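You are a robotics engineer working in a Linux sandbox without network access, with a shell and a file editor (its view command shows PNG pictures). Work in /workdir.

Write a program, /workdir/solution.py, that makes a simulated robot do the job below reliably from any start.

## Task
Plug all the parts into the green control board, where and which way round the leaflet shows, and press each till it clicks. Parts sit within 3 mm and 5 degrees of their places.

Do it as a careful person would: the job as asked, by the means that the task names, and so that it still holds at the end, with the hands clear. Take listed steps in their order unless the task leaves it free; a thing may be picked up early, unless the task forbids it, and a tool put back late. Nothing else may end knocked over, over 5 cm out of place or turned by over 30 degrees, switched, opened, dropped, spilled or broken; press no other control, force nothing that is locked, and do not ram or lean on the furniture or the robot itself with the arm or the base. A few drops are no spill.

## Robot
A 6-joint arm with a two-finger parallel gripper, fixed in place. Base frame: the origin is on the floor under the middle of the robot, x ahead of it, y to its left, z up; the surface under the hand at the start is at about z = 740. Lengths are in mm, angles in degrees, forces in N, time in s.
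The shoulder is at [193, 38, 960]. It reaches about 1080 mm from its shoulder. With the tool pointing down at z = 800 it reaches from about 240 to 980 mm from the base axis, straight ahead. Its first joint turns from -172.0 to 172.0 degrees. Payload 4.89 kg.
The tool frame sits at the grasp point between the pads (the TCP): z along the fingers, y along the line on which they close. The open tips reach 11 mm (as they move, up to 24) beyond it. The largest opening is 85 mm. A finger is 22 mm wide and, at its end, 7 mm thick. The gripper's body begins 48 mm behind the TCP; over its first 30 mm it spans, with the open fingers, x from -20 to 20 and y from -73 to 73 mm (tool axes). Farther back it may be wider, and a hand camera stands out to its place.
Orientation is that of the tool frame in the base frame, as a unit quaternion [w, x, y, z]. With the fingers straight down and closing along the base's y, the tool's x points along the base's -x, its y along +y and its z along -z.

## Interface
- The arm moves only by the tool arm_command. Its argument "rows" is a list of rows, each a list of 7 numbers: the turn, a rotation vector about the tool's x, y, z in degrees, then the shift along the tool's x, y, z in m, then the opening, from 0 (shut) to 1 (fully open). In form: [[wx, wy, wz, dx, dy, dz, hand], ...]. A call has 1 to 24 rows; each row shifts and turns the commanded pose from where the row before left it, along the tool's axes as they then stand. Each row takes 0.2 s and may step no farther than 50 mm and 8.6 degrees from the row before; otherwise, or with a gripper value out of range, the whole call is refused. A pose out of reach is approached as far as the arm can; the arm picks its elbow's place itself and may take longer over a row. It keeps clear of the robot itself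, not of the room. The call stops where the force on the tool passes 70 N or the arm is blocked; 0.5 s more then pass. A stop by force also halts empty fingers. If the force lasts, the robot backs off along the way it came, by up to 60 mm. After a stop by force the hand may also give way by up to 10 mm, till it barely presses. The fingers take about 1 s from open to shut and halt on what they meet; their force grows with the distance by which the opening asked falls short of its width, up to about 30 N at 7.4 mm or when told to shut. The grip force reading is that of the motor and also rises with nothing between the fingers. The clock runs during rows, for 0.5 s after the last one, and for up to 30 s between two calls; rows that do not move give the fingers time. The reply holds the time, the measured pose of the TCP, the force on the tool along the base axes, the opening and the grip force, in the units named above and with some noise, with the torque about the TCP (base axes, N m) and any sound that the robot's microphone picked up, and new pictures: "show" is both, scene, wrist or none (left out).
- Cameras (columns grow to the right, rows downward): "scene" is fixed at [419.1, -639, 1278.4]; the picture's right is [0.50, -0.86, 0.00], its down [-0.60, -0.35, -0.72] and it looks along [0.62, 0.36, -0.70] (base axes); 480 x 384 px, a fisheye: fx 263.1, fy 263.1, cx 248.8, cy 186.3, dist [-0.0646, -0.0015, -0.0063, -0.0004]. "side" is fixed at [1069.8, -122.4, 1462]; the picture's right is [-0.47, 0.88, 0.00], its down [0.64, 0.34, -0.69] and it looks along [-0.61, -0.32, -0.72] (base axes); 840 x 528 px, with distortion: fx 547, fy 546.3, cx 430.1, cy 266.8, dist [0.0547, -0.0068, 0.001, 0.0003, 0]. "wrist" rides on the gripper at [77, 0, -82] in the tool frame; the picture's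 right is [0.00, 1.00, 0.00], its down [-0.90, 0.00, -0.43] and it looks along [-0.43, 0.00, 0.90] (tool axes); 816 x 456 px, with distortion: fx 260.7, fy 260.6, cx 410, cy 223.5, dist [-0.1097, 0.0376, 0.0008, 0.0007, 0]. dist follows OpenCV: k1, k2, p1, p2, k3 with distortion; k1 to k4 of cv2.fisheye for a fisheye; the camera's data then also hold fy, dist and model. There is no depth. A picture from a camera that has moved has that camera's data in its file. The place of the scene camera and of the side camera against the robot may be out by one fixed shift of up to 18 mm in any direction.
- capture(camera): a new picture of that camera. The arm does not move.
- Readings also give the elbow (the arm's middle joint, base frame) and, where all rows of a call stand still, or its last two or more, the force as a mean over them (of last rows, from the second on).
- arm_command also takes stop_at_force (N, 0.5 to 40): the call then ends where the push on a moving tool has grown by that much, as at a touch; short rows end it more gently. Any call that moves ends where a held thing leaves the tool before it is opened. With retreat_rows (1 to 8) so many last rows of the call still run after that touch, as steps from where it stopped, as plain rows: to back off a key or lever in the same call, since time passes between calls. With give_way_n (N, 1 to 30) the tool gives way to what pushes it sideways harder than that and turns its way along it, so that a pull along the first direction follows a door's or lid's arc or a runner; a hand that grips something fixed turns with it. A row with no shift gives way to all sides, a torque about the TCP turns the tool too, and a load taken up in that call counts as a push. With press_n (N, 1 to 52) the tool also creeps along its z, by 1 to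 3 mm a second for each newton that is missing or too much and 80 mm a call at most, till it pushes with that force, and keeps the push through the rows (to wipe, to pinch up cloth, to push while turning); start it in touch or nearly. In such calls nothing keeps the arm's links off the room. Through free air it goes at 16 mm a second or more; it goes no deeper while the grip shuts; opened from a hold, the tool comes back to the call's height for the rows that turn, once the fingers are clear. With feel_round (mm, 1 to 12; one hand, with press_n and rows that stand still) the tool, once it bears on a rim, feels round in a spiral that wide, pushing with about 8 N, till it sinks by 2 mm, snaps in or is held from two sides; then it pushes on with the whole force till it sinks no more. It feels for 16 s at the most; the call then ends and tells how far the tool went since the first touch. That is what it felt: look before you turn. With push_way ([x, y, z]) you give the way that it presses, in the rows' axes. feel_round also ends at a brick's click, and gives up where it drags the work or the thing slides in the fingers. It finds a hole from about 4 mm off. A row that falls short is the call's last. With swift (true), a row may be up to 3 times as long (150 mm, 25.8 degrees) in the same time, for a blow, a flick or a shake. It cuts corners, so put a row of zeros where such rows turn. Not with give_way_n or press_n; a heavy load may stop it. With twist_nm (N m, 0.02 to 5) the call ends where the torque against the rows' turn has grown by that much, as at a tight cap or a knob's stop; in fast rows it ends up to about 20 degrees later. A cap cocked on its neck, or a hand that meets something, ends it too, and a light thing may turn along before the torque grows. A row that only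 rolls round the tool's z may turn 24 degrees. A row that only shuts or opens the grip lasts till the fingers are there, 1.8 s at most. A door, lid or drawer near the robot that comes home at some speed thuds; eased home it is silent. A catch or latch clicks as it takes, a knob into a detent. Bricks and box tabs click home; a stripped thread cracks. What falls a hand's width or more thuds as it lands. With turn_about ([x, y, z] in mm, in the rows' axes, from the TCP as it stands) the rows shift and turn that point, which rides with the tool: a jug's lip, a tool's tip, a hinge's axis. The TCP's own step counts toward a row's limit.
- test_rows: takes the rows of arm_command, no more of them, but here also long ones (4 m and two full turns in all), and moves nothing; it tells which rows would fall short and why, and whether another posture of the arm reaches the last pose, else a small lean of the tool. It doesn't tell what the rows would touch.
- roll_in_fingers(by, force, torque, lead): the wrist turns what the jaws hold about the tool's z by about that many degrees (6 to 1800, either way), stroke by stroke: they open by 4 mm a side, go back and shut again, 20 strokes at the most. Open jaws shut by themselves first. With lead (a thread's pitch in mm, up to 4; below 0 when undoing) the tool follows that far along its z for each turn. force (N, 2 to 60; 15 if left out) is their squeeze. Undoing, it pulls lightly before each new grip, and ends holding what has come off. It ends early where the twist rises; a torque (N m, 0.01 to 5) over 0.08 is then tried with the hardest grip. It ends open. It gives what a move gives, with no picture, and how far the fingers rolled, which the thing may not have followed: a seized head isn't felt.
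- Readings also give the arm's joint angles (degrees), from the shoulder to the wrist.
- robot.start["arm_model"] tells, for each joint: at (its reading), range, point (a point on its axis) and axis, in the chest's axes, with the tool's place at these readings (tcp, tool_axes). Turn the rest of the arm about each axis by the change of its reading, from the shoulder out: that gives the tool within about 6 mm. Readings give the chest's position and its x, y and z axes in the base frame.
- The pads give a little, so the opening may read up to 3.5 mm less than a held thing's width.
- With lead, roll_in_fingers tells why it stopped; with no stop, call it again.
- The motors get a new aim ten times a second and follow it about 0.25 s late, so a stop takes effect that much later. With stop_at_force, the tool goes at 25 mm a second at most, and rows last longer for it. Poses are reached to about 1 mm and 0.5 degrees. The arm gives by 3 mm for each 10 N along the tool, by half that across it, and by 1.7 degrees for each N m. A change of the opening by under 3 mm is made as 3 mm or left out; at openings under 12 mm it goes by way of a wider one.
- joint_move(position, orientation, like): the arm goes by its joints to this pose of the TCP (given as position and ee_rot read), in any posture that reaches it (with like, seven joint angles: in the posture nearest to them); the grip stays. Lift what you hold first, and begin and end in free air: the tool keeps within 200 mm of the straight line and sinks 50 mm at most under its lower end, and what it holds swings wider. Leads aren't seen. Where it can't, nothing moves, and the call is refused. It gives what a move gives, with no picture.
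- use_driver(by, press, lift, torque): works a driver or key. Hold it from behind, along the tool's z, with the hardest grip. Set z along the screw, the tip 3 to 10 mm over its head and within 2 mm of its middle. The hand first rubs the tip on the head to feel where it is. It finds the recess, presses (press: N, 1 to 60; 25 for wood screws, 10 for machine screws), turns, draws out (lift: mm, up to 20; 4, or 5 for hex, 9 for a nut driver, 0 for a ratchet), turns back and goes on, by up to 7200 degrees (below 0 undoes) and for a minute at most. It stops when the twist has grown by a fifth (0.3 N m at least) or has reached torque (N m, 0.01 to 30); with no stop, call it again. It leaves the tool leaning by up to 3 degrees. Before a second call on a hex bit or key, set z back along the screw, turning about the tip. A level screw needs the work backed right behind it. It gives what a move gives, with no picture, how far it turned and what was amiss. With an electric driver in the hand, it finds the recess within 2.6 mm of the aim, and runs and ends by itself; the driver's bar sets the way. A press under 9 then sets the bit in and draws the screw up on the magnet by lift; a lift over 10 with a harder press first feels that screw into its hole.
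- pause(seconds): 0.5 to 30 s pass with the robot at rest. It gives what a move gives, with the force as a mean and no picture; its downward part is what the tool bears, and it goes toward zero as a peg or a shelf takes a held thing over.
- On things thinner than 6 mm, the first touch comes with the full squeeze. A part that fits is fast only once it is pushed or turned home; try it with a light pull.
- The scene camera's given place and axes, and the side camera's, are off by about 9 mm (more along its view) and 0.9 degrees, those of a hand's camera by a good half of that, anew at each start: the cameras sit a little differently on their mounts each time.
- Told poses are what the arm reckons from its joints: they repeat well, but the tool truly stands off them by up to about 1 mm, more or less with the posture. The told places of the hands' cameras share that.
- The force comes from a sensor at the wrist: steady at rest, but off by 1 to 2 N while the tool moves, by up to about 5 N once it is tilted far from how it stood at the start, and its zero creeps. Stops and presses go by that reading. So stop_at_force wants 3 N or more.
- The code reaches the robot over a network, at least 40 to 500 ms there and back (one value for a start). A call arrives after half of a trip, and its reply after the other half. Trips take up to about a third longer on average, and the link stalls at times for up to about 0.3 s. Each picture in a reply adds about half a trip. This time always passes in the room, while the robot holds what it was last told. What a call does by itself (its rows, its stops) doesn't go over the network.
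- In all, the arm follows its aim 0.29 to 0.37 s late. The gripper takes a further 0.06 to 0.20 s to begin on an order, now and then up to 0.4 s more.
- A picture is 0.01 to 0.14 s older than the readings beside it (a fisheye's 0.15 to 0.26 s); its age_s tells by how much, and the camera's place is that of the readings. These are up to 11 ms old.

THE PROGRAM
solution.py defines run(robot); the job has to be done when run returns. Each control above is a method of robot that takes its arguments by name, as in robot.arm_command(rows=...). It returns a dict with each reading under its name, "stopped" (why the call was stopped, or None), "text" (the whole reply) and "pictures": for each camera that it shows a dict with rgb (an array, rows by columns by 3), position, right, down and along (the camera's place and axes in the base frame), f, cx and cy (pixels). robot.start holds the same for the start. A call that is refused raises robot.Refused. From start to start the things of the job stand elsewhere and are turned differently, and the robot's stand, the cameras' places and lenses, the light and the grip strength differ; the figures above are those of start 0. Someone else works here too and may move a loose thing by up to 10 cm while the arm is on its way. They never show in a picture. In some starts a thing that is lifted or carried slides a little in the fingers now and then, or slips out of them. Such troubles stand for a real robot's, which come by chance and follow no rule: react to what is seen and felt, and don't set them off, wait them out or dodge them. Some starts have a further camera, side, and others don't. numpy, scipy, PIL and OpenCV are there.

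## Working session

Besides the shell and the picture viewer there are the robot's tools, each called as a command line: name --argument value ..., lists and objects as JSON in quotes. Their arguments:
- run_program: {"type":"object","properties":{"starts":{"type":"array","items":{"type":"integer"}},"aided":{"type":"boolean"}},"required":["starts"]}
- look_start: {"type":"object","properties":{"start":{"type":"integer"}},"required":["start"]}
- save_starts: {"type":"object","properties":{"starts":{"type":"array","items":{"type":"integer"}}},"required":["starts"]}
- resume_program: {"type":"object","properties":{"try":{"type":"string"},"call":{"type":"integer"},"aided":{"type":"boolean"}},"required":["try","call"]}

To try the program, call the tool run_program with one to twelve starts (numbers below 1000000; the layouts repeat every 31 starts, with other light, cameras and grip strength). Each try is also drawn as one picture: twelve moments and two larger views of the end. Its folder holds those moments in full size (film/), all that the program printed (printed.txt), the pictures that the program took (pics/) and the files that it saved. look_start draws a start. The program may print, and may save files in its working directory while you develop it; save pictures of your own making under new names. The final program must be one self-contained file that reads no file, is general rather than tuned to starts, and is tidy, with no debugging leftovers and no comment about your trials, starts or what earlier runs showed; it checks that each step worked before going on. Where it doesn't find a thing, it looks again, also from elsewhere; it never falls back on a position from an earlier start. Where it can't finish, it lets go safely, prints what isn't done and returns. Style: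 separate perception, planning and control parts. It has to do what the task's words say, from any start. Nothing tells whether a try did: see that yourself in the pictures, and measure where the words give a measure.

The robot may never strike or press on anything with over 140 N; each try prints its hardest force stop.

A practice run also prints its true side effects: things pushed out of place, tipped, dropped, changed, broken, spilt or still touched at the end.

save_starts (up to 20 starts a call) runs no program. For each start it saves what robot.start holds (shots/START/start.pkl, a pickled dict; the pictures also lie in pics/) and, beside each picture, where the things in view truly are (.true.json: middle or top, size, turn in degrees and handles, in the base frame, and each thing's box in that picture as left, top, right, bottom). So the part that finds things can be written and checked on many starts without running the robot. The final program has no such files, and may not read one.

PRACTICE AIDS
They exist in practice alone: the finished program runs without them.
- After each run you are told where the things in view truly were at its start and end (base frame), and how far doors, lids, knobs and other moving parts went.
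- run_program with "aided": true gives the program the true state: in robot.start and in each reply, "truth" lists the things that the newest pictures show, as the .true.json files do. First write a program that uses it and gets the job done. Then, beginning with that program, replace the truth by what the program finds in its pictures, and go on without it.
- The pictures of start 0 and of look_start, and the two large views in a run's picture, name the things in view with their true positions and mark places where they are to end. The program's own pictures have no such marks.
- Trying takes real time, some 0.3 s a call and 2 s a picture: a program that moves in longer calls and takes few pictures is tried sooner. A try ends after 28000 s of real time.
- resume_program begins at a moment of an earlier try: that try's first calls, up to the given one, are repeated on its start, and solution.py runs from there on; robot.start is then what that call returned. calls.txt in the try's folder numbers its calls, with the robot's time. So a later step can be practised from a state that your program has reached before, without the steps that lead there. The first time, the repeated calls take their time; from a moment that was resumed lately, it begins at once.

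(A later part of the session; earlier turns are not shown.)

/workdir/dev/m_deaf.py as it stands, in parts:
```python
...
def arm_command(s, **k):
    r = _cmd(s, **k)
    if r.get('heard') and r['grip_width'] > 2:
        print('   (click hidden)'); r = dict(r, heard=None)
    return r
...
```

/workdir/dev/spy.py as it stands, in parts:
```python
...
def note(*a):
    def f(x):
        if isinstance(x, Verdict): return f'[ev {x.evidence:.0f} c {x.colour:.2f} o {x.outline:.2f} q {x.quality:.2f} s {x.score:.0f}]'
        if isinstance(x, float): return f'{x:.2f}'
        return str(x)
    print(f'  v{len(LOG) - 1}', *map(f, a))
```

View /tmp/s105.png

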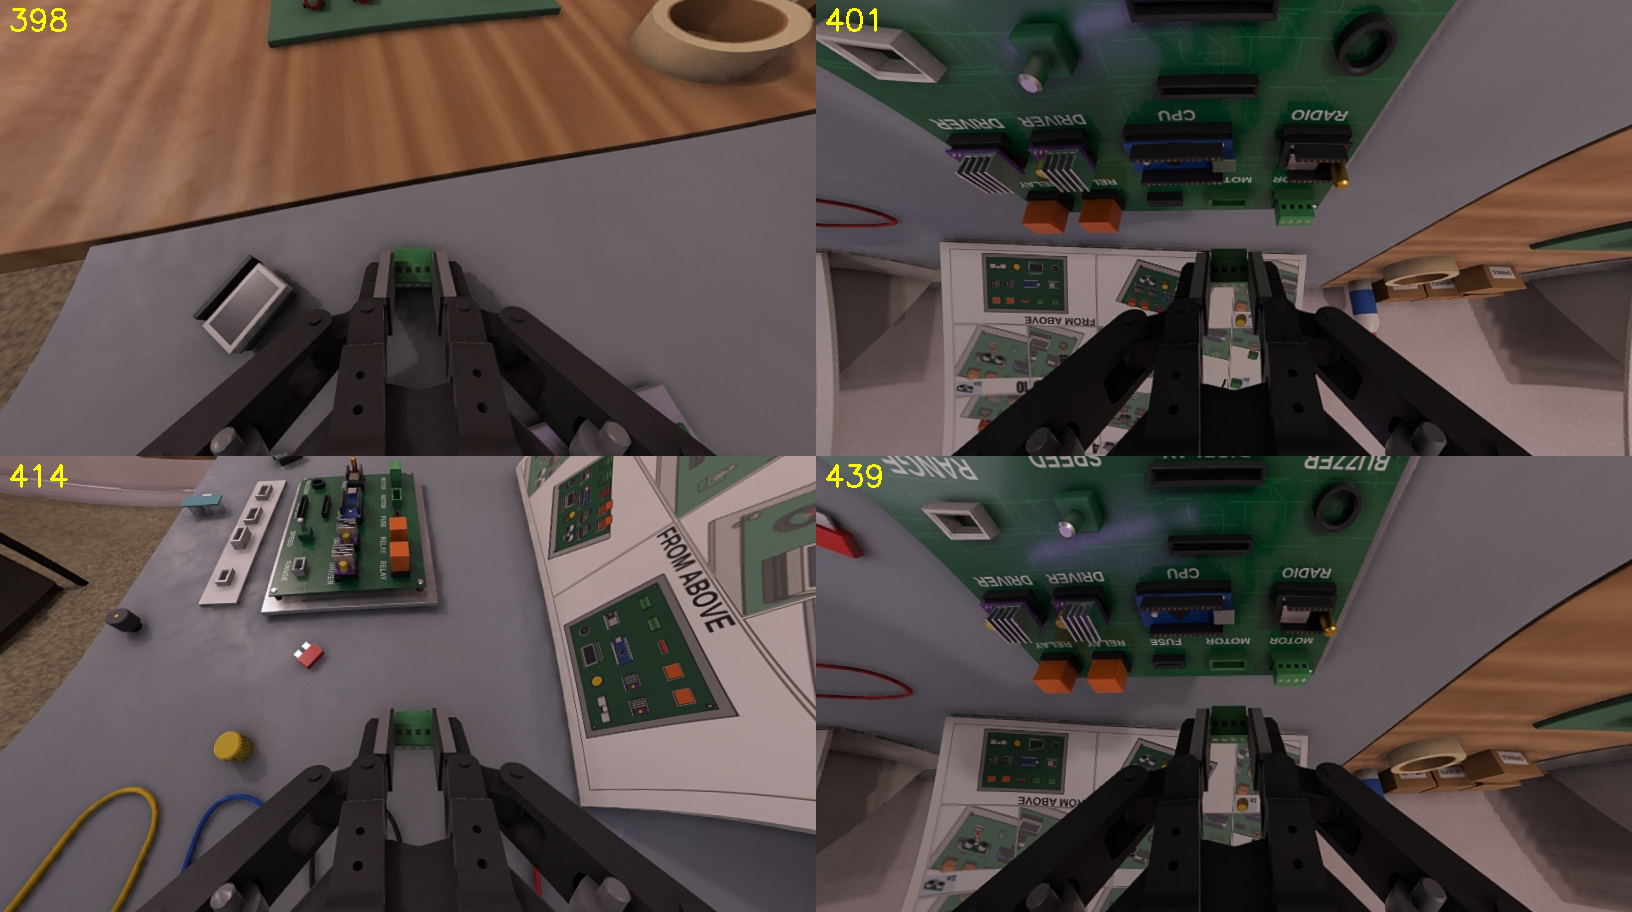

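```bash
cd /workdir && ls runs/035_start105/pics | grep wrist.png | tail -1; sed -n 335,400p runs/035_start105/calls.txt | awk '{printf "%s:%s(%.1f) ", $1,$2,$2-p; p=$2} END{print ""}'; ls runs/035_start105/pics | grep wrist.png | cut -c1-3 | tr '\n' ' '; head -5 runs/035_start105/calls.txt; ls -a runs/035_start105
```

```text
670_wrist.png
335:792.5(792.5) 336:799.6(7.1) 337:805.5(5.9) 338:806.7(1.2) 339:808.3(1.6) 340:809.5(1.2) 341:810.7(1.2) 342:812.0(1.3) 343:814.2(2.2) 344:816.8(2.6) 345:818.1(1.3) 346:819.3(1.2) 347:820.5(1.2) 348:822.1(1.6) 349:823.3(1.2) 350:826.0(2.7) 351:831.0(5.0) 352:832.2(1.2) 353:834.1(1.9) 354:836.0(1.9) 355:837.2(1.2) 356:838.4(1.2) 357:839.7(1.3) 358:842.0(2.3) 359:844.2(2.2) 360:846.4(2.2) 361:848.8(2.4) 362:851.0(2.2) 363:856.3(5.3) 364:857.5(1.2) 365:858.8(1.3) 366:860.5(1.7) 367:863.0(2.5) 368:865.7(2.7) 369:867.6(1.9) 370:869.6(2.0) 371:871.1(1.5) 372:873.8(2.7) 373:875.0(1.2) 374:879.0(4.0) 375:880.4(1.4) 376:886.8(6.4) 377:888.0(1.2) 378:889.5(1.5) 379:890.8(1.3) 380:893.0(2.2) 381:894.2(1.2) 382:895.5(1.3) 383:896.8(1.3) 384:898.6(1.8) 385:899.8(1.2) 386:902.3(2.5) 387:907.2(4.9) 388:908.4(1.2) 389:910.4(2.0) 390:912.2(1.8) 391:913.5(1.3) 392:914.7(1.2) 393:915.9(1.2) 394:918.3(2.4) 395:920.5(2.2) 396:932.5(12.0) 397:934.7(2.2) 398:936.9(2.2) 399:939.2(2.3) 400:941.4(2.2) 
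000 002 005 008 011 014 017 020 024 027 030 033 036 038 042 055 059 076 079 082 093 097 112 114 116 122 126 140 143 145 152 155 164 167 169 177 181 198 200 202 204 207 212 215 233 239 243 245 247 249 251 254 256 258 261 263 266 269 279 284 293 295 297 306 310 327 329 332 341 345 354 356 358 366 370 381 383 386 398 401 414 423 425 427 435 439 455 459 467 469 471 483 487 502 504 506 519 522 536 538 542 550 553 566 568 571 578 581 594 596 598 610 613 628 631 634 646 649 662 664 666 668 670 1 4.4 s arm_command
2 5.6 s arm_command
3 10.1 s arm_command
4 11.3 s arm_command
5 15.1 s arm_command
.
..
calls.txt
film
film.png
pics
printed.txt
solution.py
```

```bash
cd /workdir && cat > solution.py <<'E'
import numpy as np
from scipy.spatial.transform import Rotation
def run(robot):
    r=robot.start
    def show(tag,r): print(tag,{k:r.get(k) for k in ('position','ee_rot','force','torque','grip_width','heard','stopped')})
    show('start',r)
    for f in (10,20,32,1):
        w,x,y,z=r['ee_rot'];R=Rotation.from_quat((x,y,z,w)).as_matrix()
        r=robot.arm_command(rows=[[0]*7]*6,press_n=f,push_way=(R.T@[0,0,-1]).tolist(),show='wrist')
        show(f,r)
E
```

```text
(no output)
```

resume_program --try "035_start105" --call 357

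```text
start 105: the program ran to its end; ended at 850 s after 4 calls; force stops 0; side effects: cb plug0 is still touched; picture: runs/036_start105/film.png
truly, at the start (base frame, mm): carrier board middle [627.0, -482.0, 759.0], turned -178.0 degrees; processor module middle [826.0, -278.0, 749.0], turned 170.0 degrees; motor driver middle [490.0, -353.0, 751.0], turned 65.0 degrees; motor driver middle [411.0, -457.0, 751.0], turned -87.0 degrees; radio module middle [410.0, -581.0, 749.0], turned -24.0 degrees; relay middle [767.0, -283.0, 748.0], turned 93.0 degrees; relay middle [523.0, -603.0, 748.0], turned 115.0 degrees; terminal block middle [824.0, -451.0, 746.0], turned -101.0 degrees; terminal block middle [643.0, -604.0, 746.0], turned -100.0 degrees; blade fuse middle [472.0, -456.0, 743.0], turned -36.0 degrees; display module middle [821.0, -360.0, 749.0], turned -46.0 degrees; buzzer middle [508.0, -278.0, 749.0], turned -30.0 degrees; distance sensor middle [697.0, -285.0, 747.0], turned -87.0 degrees; speed knob middle [394.0, -417.0, 748.0], turned -18.0 degrees; yellow lead middle [283.0, -346.0, 748.0]; yellow plug middle [180.0, -326.0, 766.0], turned 0.0 degrees
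truly, at the end (base frame, mm): carrier board middle [627.0, -482.0, 759.0], turned -178.0 degrees; processor module middle [642.0, -481.0, 767.0], turned -178.0 degrees; motor driver middle [587.0, -483.0, 768.0], turned -178.0 degrees; motor driver middle [549.0, -485.0, 768.0], turned -178.0 degrees; radio module middle [701.0, -479.0, 771.0], turned -178.0 degrees; relay middle [551.0, -533.0, 769.0], turned 3.0 degrees; relay middle [587.0, -531.0, 769.0], turned 2.0 degrees; terminal block middle [665.0, -529.0, 774.0], turned 2.0 degrees; terminal block middle [705.0, -527.0, 768.0], turned -178.0 degrees; blade fuse middle [472.0, -456.0, 743.0], turned -36.0 degrees; display module middle [821.0, -360.0, 749.0], turned -46.0 degrees; buzzer middle [508.0, -278.0, 749.0], turned -30.0 degrees; distance sensor middle [697.0, -285.0, 747.0], turned -87.0 degrees; speed knob middle [394.0, -417.0, 748.0], turned -18.0 degrees; parts holder middle [640.0, -356.0, 748.0], turned -180.0 degrees; control board leaflet middle [553.0, -766.0, 873.0], turned 174.0 degrees
start {'position': [664.0, -511.8, 798.8], 'ee_rot': [0.248, 0.652, 0.675, -0.239], 'force': [2.7, 0.2, -1.1], 'torque': [-0.14, 0.26, -0.26], 'grip_width': 20.8, 'heard': None, 'stopped': None}
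10 {'position': [663.6, -512.0, 794.4], 'ee_rot': [0.25, 0.651, 0.675, -0.241], 'force': [0.6, 0.8, 9.5], 'torque': [-0.51, 0.31, -0.31], 'grip_width': 20.8, 'heard': None, 'stopped': None}
20 {'position': [664.0, -510.8, 792.9], 'ee_rot': [0.255, 0.651, 0.673, -0.243], 'force': [-2.1, 3.5, 18.5], 'torque': [-0.59, 0.31, -0.35], 'grip_width': 20.8, 'heard': None, 'stopped': None}
32 {'position': [663.6, -510.3, 785.4], 'ee_rot': [0.258, 0.65, 0.671, -0.246], 'force': [-3.3, 5.7, 29.0], 'torque': [-0.68, 0.36, -0.38], 'grip_width': 20.8, 'heard': None, 'stopped': None}
1 {'position': [663.7, -511.0, 786.2], 'ee_rot': [0.247, 0.651, 0.678, -0.237], 'force': [3.3, 2.8, 1.7], 'torque': [-0.16, 0.23, -0.23], 'grip_width': 20.8, 'heard': None, 'stopped': None}
```

```bash
cd /workdir && cp dev/final_035.py solution.py && ls runs | tail -2 && ls $(ls -d runs/*_start105 | tail -1)/pics | tail
```

```text
035_start126
036_start105
408_wrist.json
408_wrist.png
409_wrist.json
409_wrist.png
410_wrist.json
410_wrist.png
411_wrist.json
411_wrist.png
```

```bash
cd /workdir && python3 - <<'E'
import cv2,numpy as np
ims=[cv2.resize(cv2.imread(f'runs/036_start105/pics/{n}_wrist.png')[130:350,260:560],None,fx=2.6,fy=2.6,interpolation=cv2.INTER_CUBIC) for n in (408,409,410,411)]
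cv2.imwrite('/tmp/s.png',np.vstack([np.hstack(ims[:2]),np.hstack(ims[2:])]))
E
grep -n -i "terminal" -A12 src/b_models.py | head -50; md5sum solution.py
```

```text
101:    Kind("terminal block", [
102-        box(20.6, 12.7, 8.2, 19.7, "green"), box(20, 7.1, 0, 8.2, "green"),
103-        *[solid for x in (-7.5, -2.5, 2.5, 7.5) for solid in (
104-            cylinder(2.9, 19.7, 19.75, "silver", x), box(2.7, 12.8, 11.8, 14.5, "pcb", x))]],
105-        seats=[(-76, 48, 0), (-36, 48, 0)], mark=("green",), symmetry=2, entry=8.5,
106-        pockets=((-75, 0, 5), (-25, 0, 5))),
107-    Kind("blade fuse", [
108-        box(18.8, 4.7, 7, 19.7, "red"), *[box(5.3, 0.8, 0, 7, "silver", x) for x in (-4.65, 4.65)]],
109-        seats=[(3, 48, 0)], mark=("red",), symmetry=2, pockets=((20, 0, 5),)),
110-    Kind("display module", [
111-        *module(39.6, 29.6, "pcb", 36.4, 13.2), box(39.5, 21.6, 10.1, 18.5, "white", y=-4),
112-        box(34, 17, 18.5, 18.6, "dark", y=-4), box(39.6, 2.4, 10.1, 18.3, "dark", y=13.6)],
113-        seats=[(-28, -44, 0)], mark=("black",)),
44084c85d920c9dbdcdcd3a0a81cdf27  solution.py
```

View /tmp/s.png

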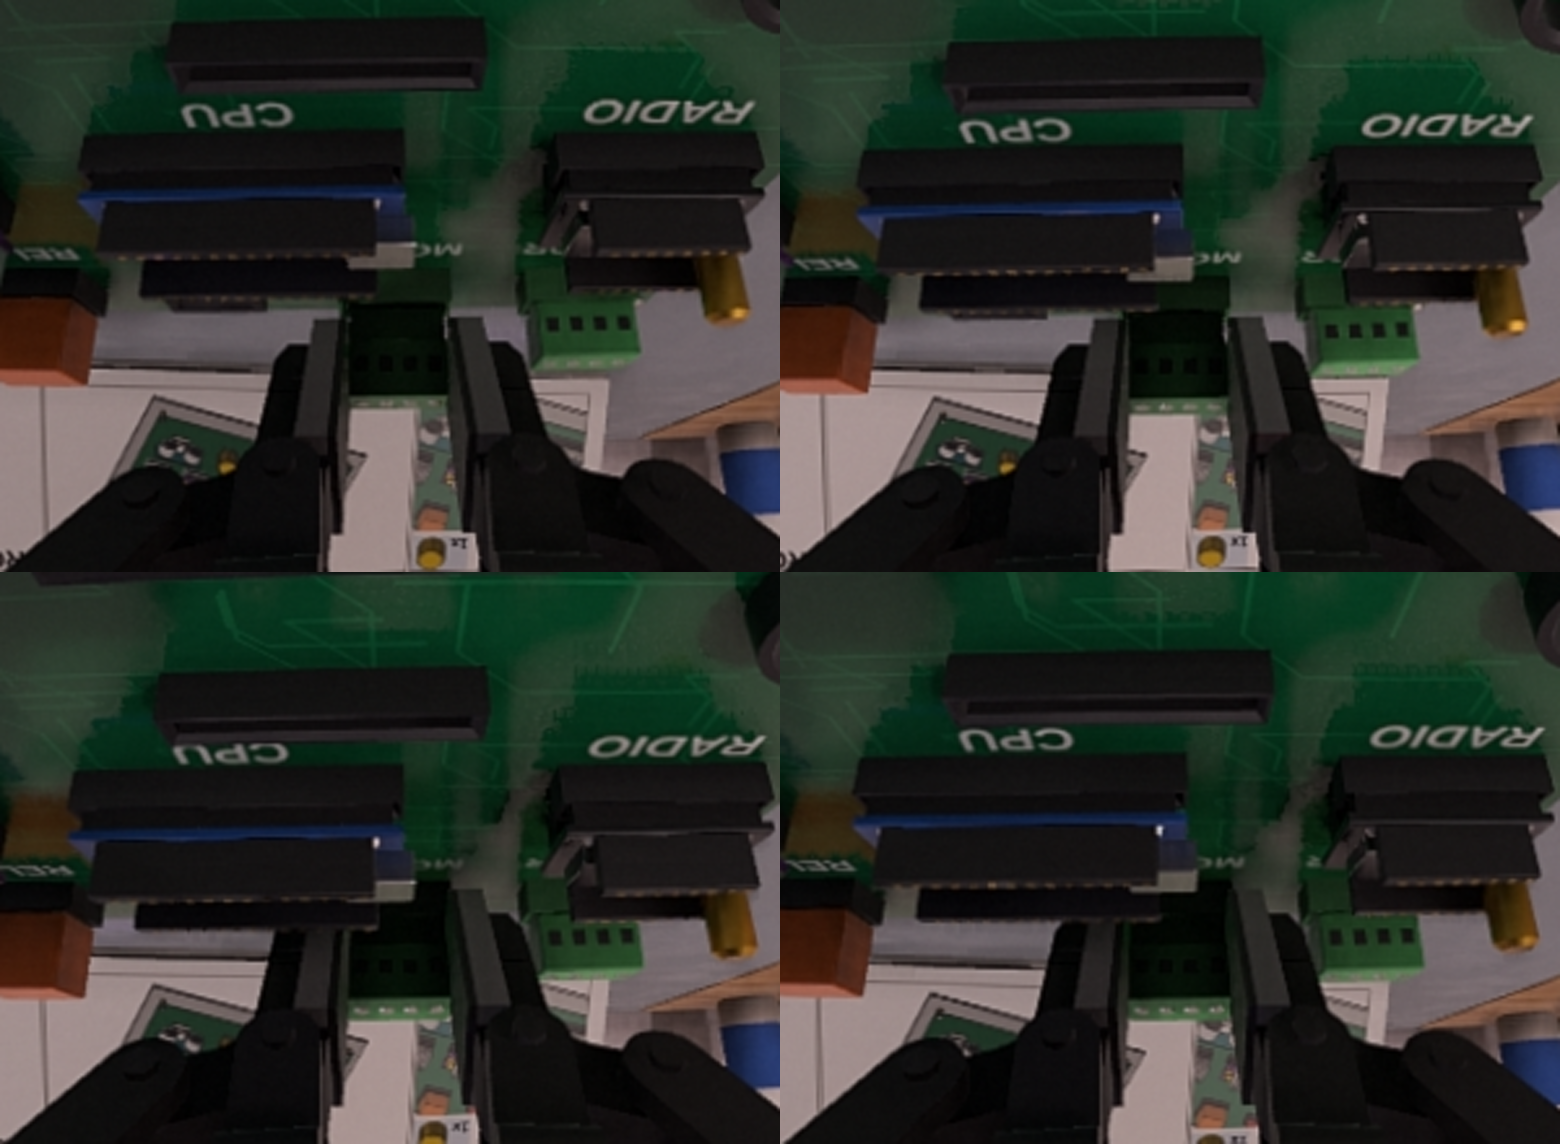

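```bash
cd /workdir && cmp solution.py runs/035_start112/solution.py && echo same as tested && python3 -m py_compile solution.py && grep -c "note(\|truth\|pickle\|imwrite\|imread" solution.py; cat runs/035_*/printed.txt | sort | uniq -c | cut -c1-130
```

```text
same as tested
0
     12 All the parts are plugged in.
      1 While looking round: the board's print can't be read
      1 blade fuse: the fingers closed to 0.0 mm, not 18.8
      1 blade fuse: the part gives way in the fingers
      1 motor driver: the part has slipped out of the fingers
      1 motor driver: the part isn't where it was seen
      2 processor module: the part has slipped out of the fingers
      1 relay: the part has slipped out of the fingers
      1 terminal block: the arm has met something: stopped in row 6: the force on the tool passed its limit at 70 N (the readings 
      1 terminal block: the part can't be set there as it is now held
      1 terminal block: the part has slipped out of the fingers
```

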